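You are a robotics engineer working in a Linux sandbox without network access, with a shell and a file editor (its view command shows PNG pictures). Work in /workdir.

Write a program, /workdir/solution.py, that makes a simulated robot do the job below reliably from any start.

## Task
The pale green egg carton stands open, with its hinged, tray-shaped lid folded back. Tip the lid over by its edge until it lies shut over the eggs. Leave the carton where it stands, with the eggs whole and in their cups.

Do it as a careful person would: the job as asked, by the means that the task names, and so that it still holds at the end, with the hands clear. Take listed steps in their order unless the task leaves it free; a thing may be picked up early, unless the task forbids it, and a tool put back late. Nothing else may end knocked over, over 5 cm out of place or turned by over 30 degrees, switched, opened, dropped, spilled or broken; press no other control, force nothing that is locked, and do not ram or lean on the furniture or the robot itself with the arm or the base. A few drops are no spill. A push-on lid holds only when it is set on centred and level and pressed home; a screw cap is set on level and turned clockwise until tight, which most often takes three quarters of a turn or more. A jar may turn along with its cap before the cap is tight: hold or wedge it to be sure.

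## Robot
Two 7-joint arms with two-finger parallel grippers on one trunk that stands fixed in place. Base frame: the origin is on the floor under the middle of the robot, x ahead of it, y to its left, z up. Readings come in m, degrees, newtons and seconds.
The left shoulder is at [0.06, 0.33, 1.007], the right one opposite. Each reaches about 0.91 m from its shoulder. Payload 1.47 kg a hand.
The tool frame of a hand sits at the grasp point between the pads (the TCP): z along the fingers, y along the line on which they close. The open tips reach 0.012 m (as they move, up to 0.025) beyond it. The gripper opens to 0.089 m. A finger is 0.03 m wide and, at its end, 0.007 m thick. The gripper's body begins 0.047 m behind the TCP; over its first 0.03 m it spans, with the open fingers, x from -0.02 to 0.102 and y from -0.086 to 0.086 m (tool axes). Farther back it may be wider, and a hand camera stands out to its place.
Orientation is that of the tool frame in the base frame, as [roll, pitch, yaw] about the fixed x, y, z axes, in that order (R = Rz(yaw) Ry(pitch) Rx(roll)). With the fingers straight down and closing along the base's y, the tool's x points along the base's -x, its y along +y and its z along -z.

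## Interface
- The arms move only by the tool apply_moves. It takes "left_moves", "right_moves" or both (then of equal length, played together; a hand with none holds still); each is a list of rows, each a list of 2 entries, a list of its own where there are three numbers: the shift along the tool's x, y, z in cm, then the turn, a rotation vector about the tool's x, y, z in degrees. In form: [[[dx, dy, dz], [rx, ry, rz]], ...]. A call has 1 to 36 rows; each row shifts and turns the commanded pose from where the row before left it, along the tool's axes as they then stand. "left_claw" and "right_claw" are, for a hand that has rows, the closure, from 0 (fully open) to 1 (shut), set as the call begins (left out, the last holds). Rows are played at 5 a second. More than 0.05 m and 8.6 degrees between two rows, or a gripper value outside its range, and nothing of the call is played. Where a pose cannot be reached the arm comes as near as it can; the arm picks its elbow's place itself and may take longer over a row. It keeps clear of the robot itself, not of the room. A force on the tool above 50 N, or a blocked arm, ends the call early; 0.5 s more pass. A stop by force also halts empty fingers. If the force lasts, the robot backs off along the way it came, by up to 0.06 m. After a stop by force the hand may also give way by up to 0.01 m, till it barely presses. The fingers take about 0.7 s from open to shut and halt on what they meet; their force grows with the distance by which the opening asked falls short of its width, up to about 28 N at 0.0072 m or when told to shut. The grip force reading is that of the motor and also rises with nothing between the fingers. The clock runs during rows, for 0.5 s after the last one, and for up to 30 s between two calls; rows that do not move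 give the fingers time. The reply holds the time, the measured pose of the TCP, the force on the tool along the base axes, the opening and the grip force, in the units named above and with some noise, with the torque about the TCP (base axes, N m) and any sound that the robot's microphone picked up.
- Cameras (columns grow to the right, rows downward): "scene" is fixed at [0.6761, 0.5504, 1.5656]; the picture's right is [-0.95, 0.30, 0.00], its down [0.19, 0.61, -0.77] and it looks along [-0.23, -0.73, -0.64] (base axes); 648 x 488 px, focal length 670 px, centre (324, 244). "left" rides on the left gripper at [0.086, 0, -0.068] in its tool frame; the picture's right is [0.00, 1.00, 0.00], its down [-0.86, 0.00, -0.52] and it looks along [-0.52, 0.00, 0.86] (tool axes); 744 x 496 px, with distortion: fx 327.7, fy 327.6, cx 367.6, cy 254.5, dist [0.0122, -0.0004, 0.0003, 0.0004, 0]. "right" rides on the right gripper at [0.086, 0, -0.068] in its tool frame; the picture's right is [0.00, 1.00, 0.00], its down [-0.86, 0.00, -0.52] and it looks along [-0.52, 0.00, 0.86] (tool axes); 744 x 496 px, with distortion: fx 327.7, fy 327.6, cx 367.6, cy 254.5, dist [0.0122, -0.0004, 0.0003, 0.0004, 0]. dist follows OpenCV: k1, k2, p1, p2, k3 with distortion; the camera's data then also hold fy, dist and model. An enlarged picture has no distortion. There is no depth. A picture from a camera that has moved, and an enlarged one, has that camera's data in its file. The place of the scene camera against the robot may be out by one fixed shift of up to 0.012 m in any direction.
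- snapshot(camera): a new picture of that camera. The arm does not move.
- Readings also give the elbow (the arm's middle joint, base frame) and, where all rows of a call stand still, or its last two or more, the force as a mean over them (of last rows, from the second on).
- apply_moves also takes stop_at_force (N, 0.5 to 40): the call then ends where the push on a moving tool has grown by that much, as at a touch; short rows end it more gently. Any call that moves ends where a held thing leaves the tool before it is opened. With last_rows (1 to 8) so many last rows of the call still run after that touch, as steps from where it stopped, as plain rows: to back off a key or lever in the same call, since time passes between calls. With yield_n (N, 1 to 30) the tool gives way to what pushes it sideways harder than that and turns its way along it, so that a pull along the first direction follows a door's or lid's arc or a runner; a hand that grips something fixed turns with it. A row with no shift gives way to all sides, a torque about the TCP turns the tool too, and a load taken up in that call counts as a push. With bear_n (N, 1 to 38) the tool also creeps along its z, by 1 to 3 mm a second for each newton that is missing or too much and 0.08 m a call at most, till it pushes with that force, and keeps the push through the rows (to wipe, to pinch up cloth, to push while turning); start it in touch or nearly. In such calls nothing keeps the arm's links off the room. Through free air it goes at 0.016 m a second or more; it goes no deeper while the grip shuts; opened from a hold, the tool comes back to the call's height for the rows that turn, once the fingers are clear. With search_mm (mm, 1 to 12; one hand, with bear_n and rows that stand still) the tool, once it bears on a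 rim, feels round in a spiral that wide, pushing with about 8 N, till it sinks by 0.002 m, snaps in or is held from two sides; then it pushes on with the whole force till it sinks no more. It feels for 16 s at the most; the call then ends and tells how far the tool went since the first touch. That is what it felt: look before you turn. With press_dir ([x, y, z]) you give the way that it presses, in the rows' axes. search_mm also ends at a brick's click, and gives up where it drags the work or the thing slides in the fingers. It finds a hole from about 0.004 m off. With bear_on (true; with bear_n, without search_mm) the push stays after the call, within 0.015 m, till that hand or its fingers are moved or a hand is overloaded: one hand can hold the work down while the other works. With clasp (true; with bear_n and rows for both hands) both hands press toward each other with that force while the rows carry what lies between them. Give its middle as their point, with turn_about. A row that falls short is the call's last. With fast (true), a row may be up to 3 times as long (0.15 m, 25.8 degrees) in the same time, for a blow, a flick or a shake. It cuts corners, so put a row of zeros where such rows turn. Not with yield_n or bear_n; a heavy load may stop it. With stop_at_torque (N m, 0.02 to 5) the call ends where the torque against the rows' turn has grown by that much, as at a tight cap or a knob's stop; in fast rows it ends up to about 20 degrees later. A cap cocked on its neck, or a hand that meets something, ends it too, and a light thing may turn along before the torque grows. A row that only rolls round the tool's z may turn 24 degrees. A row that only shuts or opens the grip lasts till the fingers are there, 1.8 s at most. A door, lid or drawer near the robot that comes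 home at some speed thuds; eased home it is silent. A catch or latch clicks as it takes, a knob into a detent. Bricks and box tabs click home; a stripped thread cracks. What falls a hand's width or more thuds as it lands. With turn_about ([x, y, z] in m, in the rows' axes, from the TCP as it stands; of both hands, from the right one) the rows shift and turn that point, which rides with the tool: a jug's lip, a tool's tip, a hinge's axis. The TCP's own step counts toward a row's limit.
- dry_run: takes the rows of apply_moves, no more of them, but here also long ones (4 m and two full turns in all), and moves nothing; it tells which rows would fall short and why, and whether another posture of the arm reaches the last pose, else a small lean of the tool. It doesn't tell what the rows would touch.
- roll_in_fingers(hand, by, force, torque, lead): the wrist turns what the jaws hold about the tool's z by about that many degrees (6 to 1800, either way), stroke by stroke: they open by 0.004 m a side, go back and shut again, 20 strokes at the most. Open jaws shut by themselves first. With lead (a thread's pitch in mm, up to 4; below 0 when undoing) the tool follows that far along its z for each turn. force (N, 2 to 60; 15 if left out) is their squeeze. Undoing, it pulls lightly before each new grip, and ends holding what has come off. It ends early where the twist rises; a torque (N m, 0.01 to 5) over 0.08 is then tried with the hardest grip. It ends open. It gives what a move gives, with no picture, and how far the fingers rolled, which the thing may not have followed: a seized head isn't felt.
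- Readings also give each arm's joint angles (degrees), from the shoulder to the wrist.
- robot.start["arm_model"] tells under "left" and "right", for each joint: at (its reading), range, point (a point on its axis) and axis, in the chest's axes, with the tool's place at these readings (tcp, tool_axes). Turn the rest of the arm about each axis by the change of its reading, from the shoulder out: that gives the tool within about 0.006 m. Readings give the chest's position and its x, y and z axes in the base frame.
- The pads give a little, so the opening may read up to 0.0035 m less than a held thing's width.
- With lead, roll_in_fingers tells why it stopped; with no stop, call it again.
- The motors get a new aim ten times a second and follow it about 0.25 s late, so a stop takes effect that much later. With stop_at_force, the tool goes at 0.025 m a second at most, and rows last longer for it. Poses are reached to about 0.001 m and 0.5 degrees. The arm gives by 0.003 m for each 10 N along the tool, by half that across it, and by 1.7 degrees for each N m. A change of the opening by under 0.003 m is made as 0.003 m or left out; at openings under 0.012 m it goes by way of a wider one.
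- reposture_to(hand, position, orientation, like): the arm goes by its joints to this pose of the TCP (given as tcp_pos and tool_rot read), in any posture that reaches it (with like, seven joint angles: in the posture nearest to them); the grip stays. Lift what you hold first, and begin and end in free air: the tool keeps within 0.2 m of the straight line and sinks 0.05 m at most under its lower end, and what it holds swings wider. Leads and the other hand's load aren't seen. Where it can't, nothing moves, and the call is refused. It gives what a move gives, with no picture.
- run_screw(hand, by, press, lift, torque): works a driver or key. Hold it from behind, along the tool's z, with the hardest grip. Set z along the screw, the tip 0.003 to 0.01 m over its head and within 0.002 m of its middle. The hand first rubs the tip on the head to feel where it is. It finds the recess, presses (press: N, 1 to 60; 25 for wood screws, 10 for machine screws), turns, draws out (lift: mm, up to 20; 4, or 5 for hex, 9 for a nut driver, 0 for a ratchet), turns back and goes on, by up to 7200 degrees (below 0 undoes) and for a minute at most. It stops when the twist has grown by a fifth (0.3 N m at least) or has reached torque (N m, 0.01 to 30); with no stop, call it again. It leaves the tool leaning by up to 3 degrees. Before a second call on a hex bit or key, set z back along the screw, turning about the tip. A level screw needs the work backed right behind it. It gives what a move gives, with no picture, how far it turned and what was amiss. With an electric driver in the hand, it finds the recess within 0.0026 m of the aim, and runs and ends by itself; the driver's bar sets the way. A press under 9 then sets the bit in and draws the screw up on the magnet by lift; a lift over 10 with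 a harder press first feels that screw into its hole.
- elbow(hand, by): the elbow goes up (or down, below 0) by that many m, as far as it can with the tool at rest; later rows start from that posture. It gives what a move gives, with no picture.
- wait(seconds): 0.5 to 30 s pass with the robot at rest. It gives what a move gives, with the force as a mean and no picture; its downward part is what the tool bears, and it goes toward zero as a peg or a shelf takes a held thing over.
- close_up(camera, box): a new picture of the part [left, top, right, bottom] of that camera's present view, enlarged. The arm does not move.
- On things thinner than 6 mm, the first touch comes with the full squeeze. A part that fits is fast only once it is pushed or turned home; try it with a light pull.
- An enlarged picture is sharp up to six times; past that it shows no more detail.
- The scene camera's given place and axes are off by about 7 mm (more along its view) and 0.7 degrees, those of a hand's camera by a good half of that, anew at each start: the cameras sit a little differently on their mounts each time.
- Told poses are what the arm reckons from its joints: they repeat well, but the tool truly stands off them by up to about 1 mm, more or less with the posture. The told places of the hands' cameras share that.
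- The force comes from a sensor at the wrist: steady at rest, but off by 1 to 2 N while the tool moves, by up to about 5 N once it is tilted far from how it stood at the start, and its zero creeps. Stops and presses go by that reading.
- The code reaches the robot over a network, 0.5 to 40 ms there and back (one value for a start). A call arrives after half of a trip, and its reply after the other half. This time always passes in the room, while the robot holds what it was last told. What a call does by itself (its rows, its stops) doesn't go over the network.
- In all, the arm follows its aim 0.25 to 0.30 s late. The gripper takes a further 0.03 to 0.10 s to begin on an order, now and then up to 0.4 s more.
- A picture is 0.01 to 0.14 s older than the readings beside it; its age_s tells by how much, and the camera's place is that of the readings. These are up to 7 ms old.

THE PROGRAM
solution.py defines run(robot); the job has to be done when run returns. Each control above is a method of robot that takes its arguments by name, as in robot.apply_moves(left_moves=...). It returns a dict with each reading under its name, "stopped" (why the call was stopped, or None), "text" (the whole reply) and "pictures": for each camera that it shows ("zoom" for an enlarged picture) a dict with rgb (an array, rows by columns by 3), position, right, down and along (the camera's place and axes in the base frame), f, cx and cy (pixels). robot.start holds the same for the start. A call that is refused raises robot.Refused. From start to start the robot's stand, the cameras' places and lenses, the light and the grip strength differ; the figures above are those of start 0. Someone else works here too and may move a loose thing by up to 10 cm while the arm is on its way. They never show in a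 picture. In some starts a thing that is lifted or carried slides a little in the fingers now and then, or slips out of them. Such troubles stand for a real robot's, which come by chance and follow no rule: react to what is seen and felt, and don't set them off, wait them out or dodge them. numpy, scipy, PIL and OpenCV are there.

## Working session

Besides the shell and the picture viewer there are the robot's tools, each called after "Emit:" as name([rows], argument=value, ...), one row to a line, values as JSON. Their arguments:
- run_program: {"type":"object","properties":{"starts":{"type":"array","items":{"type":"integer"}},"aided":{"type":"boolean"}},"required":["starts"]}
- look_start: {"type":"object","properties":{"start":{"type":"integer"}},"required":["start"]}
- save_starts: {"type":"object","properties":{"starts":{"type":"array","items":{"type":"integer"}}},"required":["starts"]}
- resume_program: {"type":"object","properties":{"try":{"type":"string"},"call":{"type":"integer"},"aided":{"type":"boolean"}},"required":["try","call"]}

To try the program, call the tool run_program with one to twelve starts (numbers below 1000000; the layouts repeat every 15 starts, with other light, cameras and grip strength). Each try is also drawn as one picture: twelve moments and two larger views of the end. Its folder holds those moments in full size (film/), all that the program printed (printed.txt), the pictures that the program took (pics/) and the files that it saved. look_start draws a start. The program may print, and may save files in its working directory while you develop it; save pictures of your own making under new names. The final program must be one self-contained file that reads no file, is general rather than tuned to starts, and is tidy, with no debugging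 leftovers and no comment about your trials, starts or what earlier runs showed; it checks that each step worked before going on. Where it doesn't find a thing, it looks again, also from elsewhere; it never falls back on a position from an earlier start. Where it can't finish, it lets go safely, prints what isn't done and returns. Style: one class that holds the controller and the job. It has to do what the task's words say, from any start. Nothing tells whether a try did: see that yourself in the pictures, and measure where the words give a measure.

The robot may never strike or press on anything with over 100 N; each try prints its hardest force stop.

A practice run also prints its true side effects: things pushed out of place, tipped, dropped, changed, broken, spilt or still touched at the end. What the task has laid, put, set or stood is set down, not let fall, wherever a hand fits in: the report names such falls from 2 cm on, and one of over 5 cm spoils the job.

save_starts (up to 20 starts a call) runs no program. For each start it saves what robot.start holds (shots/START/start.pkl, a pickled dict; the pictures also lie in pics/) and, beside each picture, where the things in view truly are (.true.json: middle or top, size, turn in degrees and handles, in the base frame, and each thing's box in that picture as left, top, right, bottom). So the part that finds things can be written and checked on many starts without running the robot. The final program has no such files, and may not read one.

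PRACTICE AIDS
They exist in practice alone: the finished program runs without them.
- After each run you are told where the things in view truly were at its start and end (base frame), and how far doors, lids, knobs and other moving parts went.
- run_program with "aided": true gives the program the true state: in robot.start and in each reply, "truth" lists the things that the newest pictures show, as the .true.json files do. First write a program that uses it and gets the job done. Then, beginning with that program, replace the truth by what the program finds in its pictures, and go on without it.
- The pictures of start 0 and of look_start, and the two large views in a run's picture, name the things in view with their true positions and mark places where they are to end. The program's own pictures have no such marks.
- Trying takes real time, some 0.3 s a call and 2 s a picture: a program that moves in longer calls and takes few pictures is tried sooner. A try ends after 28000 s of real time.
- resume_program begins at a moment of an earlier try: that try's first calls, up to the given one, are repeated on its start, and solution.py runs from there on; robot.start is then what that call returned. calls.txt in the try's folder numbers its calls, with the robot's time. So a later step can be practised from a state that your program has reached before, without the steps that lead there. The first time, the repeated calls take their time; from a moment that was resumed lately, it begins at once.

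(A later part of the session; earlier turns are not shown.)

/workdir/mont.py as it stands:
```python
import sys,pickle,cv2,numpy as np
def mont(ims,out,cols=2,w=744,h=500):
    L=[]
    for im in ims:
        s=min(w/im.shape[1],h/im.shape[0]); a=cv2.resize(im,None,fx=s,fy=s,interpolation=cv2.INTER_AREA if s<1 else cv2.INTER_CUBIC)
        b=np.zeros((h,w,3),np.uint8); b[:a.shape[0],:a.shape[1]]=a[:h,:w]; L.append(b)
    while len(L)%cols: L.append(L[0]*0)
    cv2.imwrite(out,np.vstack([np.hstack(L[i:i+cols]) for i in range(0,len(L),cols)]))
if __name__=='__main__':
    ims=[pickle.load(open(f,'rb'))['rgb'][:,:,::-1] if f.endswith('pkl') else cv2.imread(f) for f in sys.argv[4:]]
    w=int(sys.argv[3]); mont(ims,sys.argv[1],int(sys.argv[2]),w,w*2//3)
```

```bash
cd /workdir && md5sum solution.py && python -c "
import cv2,glob
from mont import mont
fs=sorted(glob.glob('runs/019_*/film.png'))
print(len(fs))
mont([cv2.imread(f)[600:1000,50:590] for f in fs],'view/s19.jpg',4,420,312)
" && cat solution.py
```

```text
d3048248fa4a41fdd5e0856670cbbe2d  solution.py
12
"""Tip the lid of an open egg carton shut by its edge.

The carton is found by fitting its outline to the green parts of the pictures. One finger then
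hooks the tab on the lid's free edge and raises the lid along its arc; past upright the other
finger takes over on the lid's outer edge and follows it down.

A carton is the vector (x, y, z, yaw, lid angle): the middle of its hinge in the base frame and
two angles in degrees. Its own axes are: from the hinge across the tray, along the hinge, and up.
"""
import cv2
import numpy as np
from scipy.spatial.transform import Rotation


def turn(axis, degrees):
    return Rotation.from_euler(axis, degrees, degrees=True).as_matrix()


def ring(inset, radius, height):
    """Points round the carton's rounded outline, drawn in by `inset`, in the carton's axes."""
    arc = np.radians(np.linspace(0, 90, 6))
    quarter = np.c_[np.cos(arc), np.sin(arc)] * radius + np.array([0.053, 0.078]) - inset - radius
    points = np.vstack([quarter * [a, b] for a in (1, -1) for b in (1, -1)]) + [0.053, 0]
    return np.c_[points, np.full(len(points), height)]


def box(xs, ys, zs):
    return np.array([[x, y, z] for x in xs for y in ys for z in zs])


# The carton's convex parts, in metres. The lid and its tab turn about the hinge.
LID = np.vstack([ring(0.0015, 0.018, 0), ring(0.0072, 0.019, 0.0292), ring(0.0118, 0.014, 0.0342)])
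TAB = box((0.100, 0.1096), (-0.0184, 0.0184), (0.001, 0.007))
RIM = box((0, 0.106), (-0.078, 0.078), (-0.0037, -0.001))
EGGS = np.vstack([ring(0.004, 0.020, 0.004), ring(0.018, 0.010, 0.028)])
CUPS = np.vstack([ring(0.002, 0.024, -0.004), ring(0.010, 0.016, -0.035)])
PARTS = np.split(np.arange(sum(map(len, (LID, TAB, RIM, EGGS, CUPS)))),
                 np.cumsum([len(part) for part in (LID, TAB, RIM, EGGS)]))
OUTLINED = 3  # the first three parts give edges; the eggs and cups only hide them

# Lid angles: those a search starts from, those at which the swing is checked, and a shut lid's.
GUESSED_ANGLES = (150, 0, 60, 100)
CHECKED_ANGLES = (120, 55)
SHUT_ANGLE = 3.0

# Where the fingers bear on the lid: distance from the hinge and height over the lid's rim.
ON_TAB = (0.1035, 0.0075)
ON_EDGE = (0.089, 0.036)

# The hand: sizes in metres, pitches in degrees from upright, forces in newtons.
FULL_OPENING = 0.089
OPENING = 0.029
FINGER_END = 0.007
FINGER_REACH = 0.0247
FINGERS_DOWN = np.diag([-1.0, 1.0, -1.0])
STEEPEST_PITCHES = (15, 25, 35, 45)
FLATTEST_PITCH = 45
GUARD_FORCE = 10.0
PRESS_FORCE = 4.0
ATTEMPTS = 6

# Places of the left hand, mirrored for the right. A lookout is an x and y in the base frame;
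# a viewpoint is the TCP from the hinge, with the hand's pitch, lean and roll.
LOOKOUTS = ((0.32, 0.28), (0.45, 0.15), (0.50, 0.35), (0.32, 0.45))
VIEWPOINTS = (((-0.05, 0.0, 0.16), 10, 0, 0),
              ((-0.02, 0.10, 0.16), 0, 35, 90),
              ((-0.13, 0.0, 0.15), 45, 0, 90))

# How far a fit may be expected to move the carton, and a camera on its mount (m and degrees).
ANYWHERE = (0.05, 0.05, 0.05, 20, 10)
LOOSE_MOUNT = (0.004, 0.004, 0.006, 0.4, 0.4, 0.4)
FIXED_MOUNT = (0,) * 6

# Shares of the outline that have to lie on edges: worth a closer look, still in place, found.
FAINT_MATCH = 0.3
FAIR_MATCH = 0.5
GOOD_MATCH = 0.75


class CartonCloser:
    """Moves the arms, measures the carton and shuts its lid."""

    def __init__(self, robot):
        self.robot = robot
        self.reading = robot.start
        self.mounts = {camera: np.zeros(6) for camera in ("scene", "left", "right")}
        self.hand = None
        self.carton = None
        self.steepest = STEEPEST_PITCHES[0]
        self.tab_depth = 0.0
        self.clicked = False

    # ---- the job ----

    def run(self):
        try:
            self.find_carton()
            self.survey(VIEWPOINTS)
            for attempt in range(ATTEMPTS):
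                if self.carton[4] < SHUT_ANGLE:
                    break
                self.tip_lid(slack=0.004 + 0.001 * attempt)
                self.withdraw()
                self.survey(VIEWPOINTS[1:])
            if self.carton[4] < SHUT_ANGLE:
                print(f"Done: the lid lies shut (measured {self.carton[4]:.1f} degrees).")
            else:
                print(f"Not done: the lid still stands {self.carton[4]:.0f} degrees open.")
        except (RuntimeError, self.robot.Refused) as trouble:
            print(f"Not done: the lid was not seen shut, as {trouble}.")
        if self.carton is not None:
            self.withdraw()
            self.park(self.hand)

    def find_carton(self):
        """Search all cameras' pictures and check each find; failing that, look from elsewhere."""
        for lookout in LOOKOUTS:
            for hand in ("left", "right"):
                self.hover(hand, lookout[0], self.side(hand) * lookout[1])
            finds = [self.search(self.look(camera)) for camera in ("scene", "left", "right")]
            for match, carton in sorted(finds, key=lambda find: -find[0]):
                if match > FAINT_MATCH and self.confirm(carton):
                    return
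        raise RuntimeError("the carton is not in sight")

    def confirm(self, supposed):
        """Look down on a supposed carton with the nearer hand, while the other waits aside."""
        self.hand, idle = ("left", "right") if supposed[1] > -0.03 else ("right", "left")
        self.park(idle)
        self.hover(self.hand, *np.clip(supposed[:2] - [0.15, 0], [0.3, -0.45], [0.55, 0.45]))
        match, carton = self.search(self.look(self.hand), supposed)
        if match > GOOD_MATCH:
            self.carton = carton
        return match > GOOD_MATCH

    def survey(self, viewpoints):
        """Measure the carton from several sides, which also tells how the camera truly sits."""
        for aside in (0.0, 0.02, -0.02, 0.04):
            views = []
            for offset, pitch, lean, roll in viewpoints:
                offset = np.add(offset, [aside, aside, 0]) * [1, self.side(self.hand), 1]
                place = self.carton[:3] + turn("z", self.carton[3]) @ offset
                self.move(self.hand, [(place, self.attitude(pitch, lean, roll))], claw=0.0)
                view = self.look(self.hand)
                match, carton = self.search(view, self.carton)
                if match > GOOD_MATCH:
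                    self.carton = carton
                    views.append(view)
            if len(views) >= 2:
                carton, mount = self.fit(views, self.carton, ANYWHERE, 24, LOOSE_MOUNT)
                if all(self.match(view, carton, mount, within=4) > GOOD_MATCH for view in views):
                    self.carton, self.mounts[self.hand] = carton, mount
                    return
            print("The views of the carton don't agree; looking again.")
            viewpoints = VIEWPOINTS
            if not views:
                self.find_carton()
        raise RuntimeError("the carton could not be measured")

    def tip_lid(self, slack):
        """Swing the lid shut in stages; stop where it lags or the carton is over `slack` off."""
        angle = self.carton[4] + 6  # the finger comes in just behind the lid
        self.choose_pitch(angle)
        self.clicked = False
        ready = self.move(self.hand, [self.contact(angle, 0.07), self.contact(angle, 0.03)],
                          claw=1 - OPENING / FULL_OPENING, step=0.015)
        if not ready or not self.sees_lid_at(self.carton[4], leeway=0, slack=slack):
            print("The finger doesn't stand right behind the lid; measuring again.")
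            return

        path = [self.contact(angle)]
        for goal in [stage for stage in CHECKED_ANGLES if stage < angle - 15] + [0]:
            steps = int(np.ceil((angle - goal) / 5))
            path += [self.contact(each) for each in np.linspace(angle, goal, steps + 1)[1:]]
            if not self.move(self.hand, path, step=0.012, stop_at_force=GUARD_FORCE):
                print("The swing met resistance or fell short; measuring again.")
                self.tab_depth = max(self.tab_depth - 0.0015, -0.003)
                return
            if goal > 0 and not self.sees_lid_at(goal, leeway=10, slack=2 * slack):
                print("The lid did not follow the finger; measuring again.")
                self.tab_depth = min(self.tab_depth + 0.0015, 0.003)
                return
            angle, path = goal, []

        if not self.clicked:  # the catch has not taken, so press the edge home lightly
            place, attitude = self.contact(0)
            self.move(self.hand, [(place - [0, 0, 0.006], attitude)], step=0.001,
                      stop_at_force=PRESS_FORCE)

    def choose_pitch(self, angle):
        """Take the most upright hand with which the whole swing from this angle is in reach."""
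        for pitch in STEEPEST_PITCHES:
            self.steepest = pitch
            swing = [self.contact(each) for each in np.linspace(angle, 0, 6)]
            rows = self.rows(self.hand, [self.contact(angle, 0.07)] + swing, step=1.0, twist=180)
            if "fall short" not in self.robot.dry_run(**{self.hand + "_moves": rows})["text"]:
                return
        raise RuntimeError("the lid is out of reach")

    def contact(self, angle, clearance=0.0):
        """The tool pose that bears on the lid at this angle, or stands radially clear of it."""
        pitch = np.clip(angle - 100, self.steepest, FLATTEST_PITCH)
        if angle >= pitch + 65:  # the back of the leading finger lifts the tab
            radius, height = ON_TAB[0] - self.tab_depth, ON_TAB[1]
            fingertip = OPENING / 2 + FINGER_END
        else:  # the pad of the trailing finger follows the outer edge down
            radius, height = ON_EDGE
            height += FINGER_END * np.sin(np.radians(max(0, pitch - angle)))
            fingertip = -OPENING / 2
        on_lid = turn("y", -angle) @ [radius + clearance, 0, height]
        from_tcp = turn("y", -pitch) @ [fingertip, 0, -FINGER_REACH]
        place = self.carton[:3] + turn("z", self.carton[3]) @ (on_lid - from_tcp)
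        return place, self.attitude(pitch, 0, 90)

    def attitude(self, pitch, lean, roll):
        """Fingers down, rolled, pitched toward the tray and leant along the hinge."""
        side = self.side(self.hand)
        return (turn("z", self.carton[3]) @ turn("x", -side * lean) @ turn("y", -pitch)
                @ turn("z", side * roll) @ FINGERS_DOWN)

    def withdraw(self):
        """Draw the fingers straight back from the lid, then rise above its whole sweep."""
        place, attitude = self.pose(self.hand)
        safe_height = self.carton[2] + 0.15
        if place[2] < safe_height - 0.01:
            back = place - 0.04 * attitude[:, 2]
            above = np.r_[back[:2], max(back[2], safe_height)]
            self.move(self.hand, [(back, attitude), (above, attitude)], step=0.015)

    def park(self, hand):
        self.hover(hand, LOOKOUTS[0][0], self.side(hand) * LOOKOUTS[0][1])

    def hover(self, hand, x, y):
        """Bring a hand, open, to a place high above the counter, its camera looking ahead."""
        place = np.array([x, y, self.reading["chest position"][2] + 0.22])
        self.move(hand, [(place, turn("y", -15) @ FINGERS_DOWN)], claw=0.0)

    # ---- motion ----

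    @staticmethod
    def side(hand):
        return 1 if hand == "left" else -1

    def pose(self, hand):
        place = np.array(self.reading[hand + "_tcp_pos"])
        return place, turn("xyz", self.reading[hand + "_tool_rot"])

    def rows(self, hand, poses, step, twist=7):
        """Rows that lead straight from the hand's present pose through the given ones."""
        place, attitude = self.pose(hand)
        rows = []
        for next_place, next_attitude in poses:
            shift = next_place - place
            swing = Rotation.from_matrix(attitude.T @ next_attitude).as_rotvec(degrees=True)
            count = int(max(np.linalg.norm(shift) / step, np.linalg.norm(swing) / twist)) + 1
            for _ in range(count):
                rows.append([(attitude.T @ shift * 100 / count).tolist(), (swing / count).tolist()])
                attitude = attitude @ Rotation.from_rotvec(swing / count, degrees=True).as_matrix()
            place = next_place
        return rows

    def move(self, hand, poses, claw=None, step=0.03, **options):
        """Lead a hand through the poses and let it settle; tell whether it reached the last."""
        rows = self.rows(hand, poses, step) + [[[0, 0, 0], [0, 0, 0]]] * 2
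        if claw is not None:
            options[hand + "_claw"] = claw
        for first in range(0, len(rows), 36):
            options[hand + "_moves"] = rows[first:first + 36]
            self.reading = self.robot.apply_moves(**options)
            self.clicked |= "click" in self.reading["text"]
            if self.reading["stopped"]:
                return False
        return np.linalg.norm(self.pose(hand)[0] - poses[-1][0]) < 0.005

    # ---- vision ----

    def look(self, camera):
        return self.prepare(camera, self.robot.snapshot(camera=camera)["pictures"][camera])

    def prepare(self, camera, picture):
        """Add to a picture how green each pixel is, and which pixels can't show that."""
        rgb = picture["rgb"].astype(np.float32) + 4
        smooth = cv2.GaussianBlur(rgb, (0, 0), 2)
        white = smooth[..., 1].max()
        exposed = smooth[(smooth.min(2) > 20) & (smooth[..., 1] < 0.9 * white)]
        cast = np.median(exposed / exposed[:, 1:2], axis=0)
        greenness = (rgb / cast) @ np.float32([-0.6, 1, -0.4])
        # Glare bleaches the carton; there its brightness stands in for its colour.
        glare = cv2.dilate(np.uint8(smooth[..., 1] > 0.93 * white), np.ones((11, 11))) > 0
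        greenness[glare] = np.maximum(greenness, 16 * rgb[..., 1] / white - 6)[glare]
        red, green, blue = cv2.split(smooth / cast)
        blind = cv2.dilate(np.uint8(abs(red - blue) > 0.35 * green + 10), np.ones((5, 5)))
        view = dict(picture, camera=camera, greenness=greenness, blind=blind)
        if camera != "scene":
            place, attitude = self.pose(camera)
            pad = self.reading[camera + "_grip_width"] / 2
            finger = np.vstack([box((-0.019, 0.019), (pad - 0.003, pad + 0.012), (0.028,)),
                                box((-0.019, 0.019), (pad - 0.003, pad + 0.035), (-0.04,))])
            for side in (1, -1):
                points = place + (finger * [1, side, 1]) @ attitude.T
                self.fill(blind, self.project(view, points, self.mounts[camera]))
        patches = np.uint8((green - 0.6 * red - 0.4 * blue > 0.035 * green + 1.2) & (blind == 0))
        view["patches"] = cv2.morphologyEx(patches, cv2.MORPH_OPEN, np.ones((3, 3)))
        return view

    @staticmethod
    def fill(mask, pixels):
        cv2.fillConvexPoly(mask, cv2.convexHull(np.int32(pixels.round())), 1)

    @staticmethod
    def project(view, points, mount):
        """The pixels of points in the base frame, for a camera displaced by `mount`."""
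        axes = np.c_[view["right"], view["down"], view["along"]]
        tilt = cv2.Rodrigues(np.radians(mount[3:]))[0]
        local = ((points - view["position"]) @ axes - mount[:3]) @ tilt
        x, y = np.clip(local[:, :2] / np.maximum(local[:, 2:], 0.01), -3, 3).T
        k1, k2, p1, p2, k3 = view.get("dist", np.zeros(5))
        r = x * x + y * y
        radial = 1 + r * (k1 + r * (k2 + r * k3))
        x, y = (x * radial + 2 * p1 * x * y + p2 * (r + 2 * x * x),
                y * radial + 2 * p2 * x * y + p1 * (r + 2 * y * y))
        return np.c_[view["cx"] + view["f"] * x, view["cy"] + view.get("fy", view["f"]) * y]

    @staticmethod
    def model(carton):
        """The points of all the carton's parts in the base frame."""
        lid = np.vstack([LID, TAB]) @ turn("y", -carton[4]).T
        return carton[:3] + np.vstack([lid, RIM, EGGS, CUPS]) @ turn("z", carton[3]).T

    def search(self, view, expected=None):
        """The best match in a picture and its carton; an expected carton is tried first."""
        mount = self.mounts[view["camera"]]
        best = (0.0, None)
        for guess in self.guesses(view, expected):
            size = np.ptp(self.project(view, self.model(guess), mount), axis=0).max()
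            carton, _ = self.fit([view], guess, ANYWHERE, min(0.1 * size, 40))
            if self.plausible(carton):
                match = self.match(view, carton, mount) * self.coverage(view, carton, mount)
                best = max(best, (match, carton), key=lambda found: found[0])
            if best[0] > 0.85:
                break
        return best

    def plausible(self, carton):
        """The lid is within its range; a shut carton, alike both ways, has not turned round."""
        last_yaw = 0 if self.carton is None else self.carton[3]
        turned_round = np.cos(np.radians(carton[3] - last_yaw)) < 0
        return -5 < carton[4] < 160 and not (turned_round and carton[4] < 15)

    def guesses(self, view, expected):
        """Cartons to start a fit from: the expected one, then those shaped like a green patch."""
        if expected is not None:
            for angle in (expected[4], *GUESSED_ANGLES):
                yield np.r_[expected[:4], angle]
        joined = cv2.morphologyEx(view["patches"], cv2.MORPH_CLOSE, np.ones((11, 11)))
        blobs = cv2.findContours(joined, cv2.RETR_EXTERNAL, cv2.CHAIN_APPROX_SIMPLE)[0]
        large = [blob for blob in blobs if cv2.contourArea(blob) > 1000]
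        for blob in sorted(large, key=cv2.contourArea, reverse=True)[:3]:
            hull = cv2.convexHull(np.float32(blob))
            for angle in GUESSED_ANGLES:
                laid = [self.lay_over(view, hull, yaw, angle) for yaw in range(-180, 180, 20)]
                for _, carton in sorted(laid, key=lambda one: -one[0])[:6]:
                    # A patch seldom covers the whole carton, which is then nearer than it seems.
                    for nearer in (0.0, 0.1):
                        yield carton + nearer * np.r_[view["position"] - carton[:3], 0, 0]

    def lay_over(self, view, hull, yaw, angle):
        """The overlap with a hull, and the carton, once placed to have its middle and size."""
        def area_and_middle(outline):
            moments = cv2.moments(outline)
            return moments["m00"], np.array([moments["m10"], moments["m01"]]) / moments["m00"]

        area, middle = area_and_middle(hull)
        axes = np.c_[view["right"], view["down"], view["along"]]
        points = self.model(np.array([0, 0, 0, yaw, angle], float))
        aim, depth = middle, 0.15 * view["f"] / np.sqrt(area)
        for _ in range(4):
            ray = axes @ np.r_[(aim - [view["cx"], view["cy"]]) / view["f"], 1]
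            hinge = view["position"] + depth * ray - points.mean(0)
            drawn = cv2.convexHull(np.float32(self.project(view, points + hinge, np.zeros(6))))
            drawn_area, drawn_middle = area_and_middle(drawn)
            aim = aim + middle - drawn_middle
            depth = max(0.12, depth * np.sqrt(drawn_area / area))
        shared = cv2.intersectConvexConvex(hull, drawn)[0]
        return shared / (area + drawn_area - shared), np.r_[hinge, yaw, angle]

    def sees_lid_at(self, angle, leeway, slack):
        """Tell from where the hand is whether the lid has this angle and the carton its place."""
        view = self.look(self.hand)
        expected = np.r_[self.carton[:4], angle]
        carton, mount = self.fit([view], expected, (0.01, 0.01, 0, 5, leeway), 24)
        return (self.match(view, carton, mount) > FAIR_MATCH
                and np.all(abs(carton - expected) < [slack, slack, slack, 5, 8]))

    def fit(self, views, carton, spread, reach, mount_spread=FIXED_MOUNT):
        """Draw the carton's outline onto the edges within `reach` pixels, narrowing that down."""
        start = np.r_[carton, self.mounts[views[0]["camera"]]]
        spread = np.r_[spread, mount_spread]
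        free = np.flatnonzero(spread)
        basis = np.diag(spread)[free]
        change = np.zeros(len(free))

        def misses(change):
            state = start + change @ basis
            points = self.model(state[:5])
            return np.concatenate([self.misses(self.project(view, points, state[5:]), found)
                                   for view, found in zip(views, edges)])

        for reach in np.geomspace(max(reach, 3), 3, 7).round():
            state = start + change @ basis
            edges = [self.edges(view, state[:5], state[5:], reach) for view in views]
            strength = np.concatenate([found["strength"] for found in edges])
            slopes = np.array([misses(change + 1e-3 * unit) for unit in np.eye(len(free))])
            miss = misses(change)
            slopes = (slopes - miss) / 1e-3
            step = np.zeros(len(free))
            for _ in range(4):
                weighted = slopes * strength / (1 + ((miss + step @ slopes) * 4 / reach) ** 2)
                step = -np.linalg.solve(weighted @ slopes.T + 4 * np.eye(len(free)),
                                        weighted @ miss + 4 * change)
            change += step
        state = start + change @ basis
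        return state[:5], state[5:]

    def edges(self, view, carton, mount, reach):
        """For spots along the visible outline, where the green ends within `reach` pixels."""
        pixels = self.project(view, self.model(carton), mount)
        limit = np.array(view["blind"].shape[::-1]) - 1
        spots = []
        for part in PARTS[:OUTLINED]:
            hidden = view["blind"].copy()
            hidden[[0, -1]] = hidden[:, [0, -1]] = 1
            for other in PARTS:
                if other is not part:
                    self.fill(hidden, pixels[other])
            first = part[cv2.convexHull(np.float32(pixels[part]), returnPoints=False)[:, 0]]
            second = np.roll(first, -1)
            sides = pixels[second] - pixels[first]
            lengths = np.linalg.norm(sides, axis=1)
            corners = np.cumsum(lengths)
            along = np.arange(0, corners[-1] - 1, 4.0)
            index = np.searchsorted(corners, along, "right")
            share = 1 - (corners[index] - along) / lengths[index]
            spot = pixels[first[index]] + sides[index] * share[:, None]
            normal = sides[index, ::-1] * [1, -1] / lengths[index, None]
            probes = np.int32(np.clip([spot + normal * out for out in (-1, 3, 6)], 0, limit))
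            free = ~hidden[probes[..., 1], probes[..., 0]].any(0)
            spots.append(np.c_[first[index], second[index], share, spot, normal][free])
        spots = np.vstack(spots)
        spot, normal = spots[:, 3:5], spots[:, 5:7]

        across = np.arange(-reach - 4, reach + 4.1, 0.5)
        profile = np.zeros((len(spots), len(across)))
        for aside in (-3, -1.5, 0, 1.5, 3) if len(spots) else ():
            middle = spot + normal[:, ::-1] * [aside, -aside]
            line = middle[:, None] + normal[:, None] * across[:, None]
            profile += cv2.remap(view["greenness"], np.float32(line - 0.5), None, cv2.INTER_LINEAR,
                                 borderMode=cv2.BORDER_REPLICATE) / 5
        taps = np.arange(-4, 4.1, 0.5)
        kernel = -taps * np.exp(-taps ** 2 / 4.5)
        drop = np.lib.stride_tricks.sliding_window_view(profile, len(taps), axis=1) @ kernel
        drop /= kernel[taps < 0].sum()
        peak = drop[:, 1:-1].argmax(1) + 1
        before, top, after = (drop[np.arange(len(peak)), peak + k] for k in (-1, 0, 1))
        fine = np.clip(0.5 * (before - after) / np.minimum(before - 2 * top + after, -1e-6), -1, 1)
        return {"ends": spots[:, :2].astype(int), "share": spots[:, 2:3], "normal": normal,
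                "edge": spot + normal * (0.5 * (peak + fine) - reach)[:, None],
                "strength": np.clip((top - 2) / 4, 0, 1) ** 2}

    @staticmethod
    def misses(pixels, edges):
        """How many pixels the outline lies outside each edge that was found for it."""
        first, second = pixels[edges["ends"][:, 0]], pixels[edges["ends"][:, 1]]
        return ((first + (second - first) * edges["share"] - edges["edge"]) * edges["normal"]).sum(1)

    def match(self, view, carton, mount, within=2):
        """The share of the visible outline that lies on edges; a short outline counts less."""
        edges = self.edges(view, carton, mount, within + 4)
        miss = self.misses(self.project(view, self.model(carton), mount), edges)
        return np.sum((abs(miss) < within) & (edges["strength"] > 0.02)) / max(len(miss), 60)

    def coverage(self, view, carton, mount):
        """The share of the green that touches the carton's silhouette which lies within it."""
        pixels = self.project(view, self.model(carton), mount)
        silhouette = np.zeros_like(view["patches"])
        for part in PARTS:
            self.fill(silhouette, pixels[part])
        silhouette = cv2.dilate(silhouette, np.ones((9, 9)))
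        labels = cv2.connectedComponents(view["patches"] | silhouette)[1]
        nearby = np.isin(labels, np.unique(labels[silhouette > 0])) & (view["patches"] > 0)
        return np.sum(nearby & (silhouette > 0)) / max(nearby.sum(), 1000)


def run(robot):
    CartonCloser(robot).run()
```

View /workdir/view/s19.jpg

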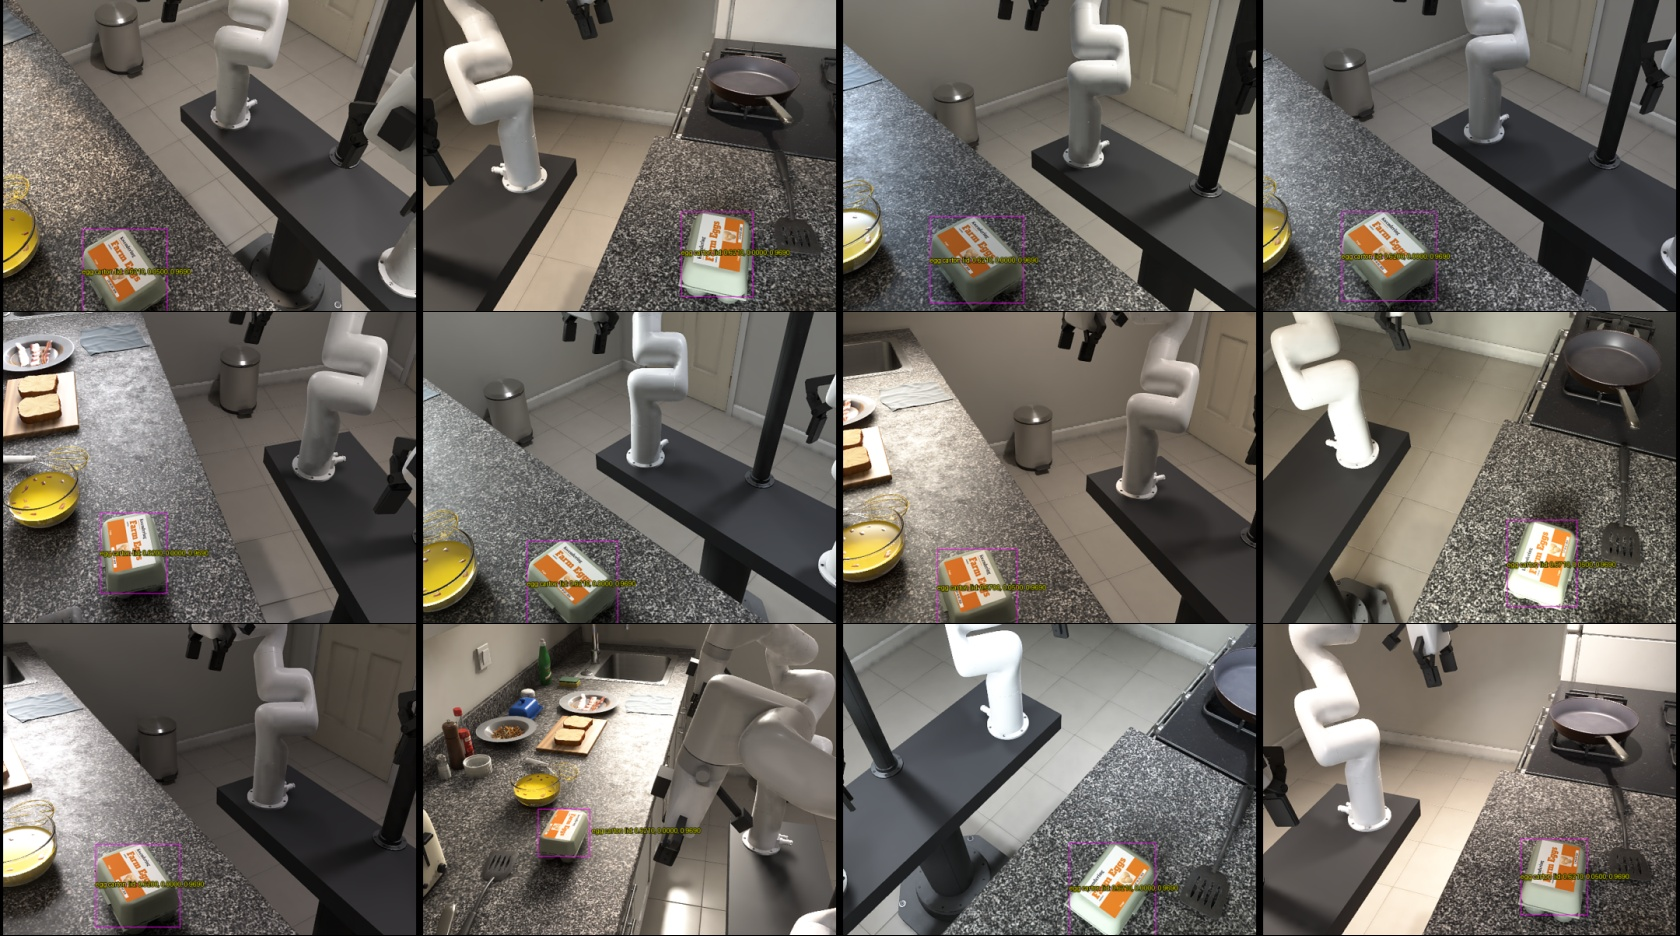

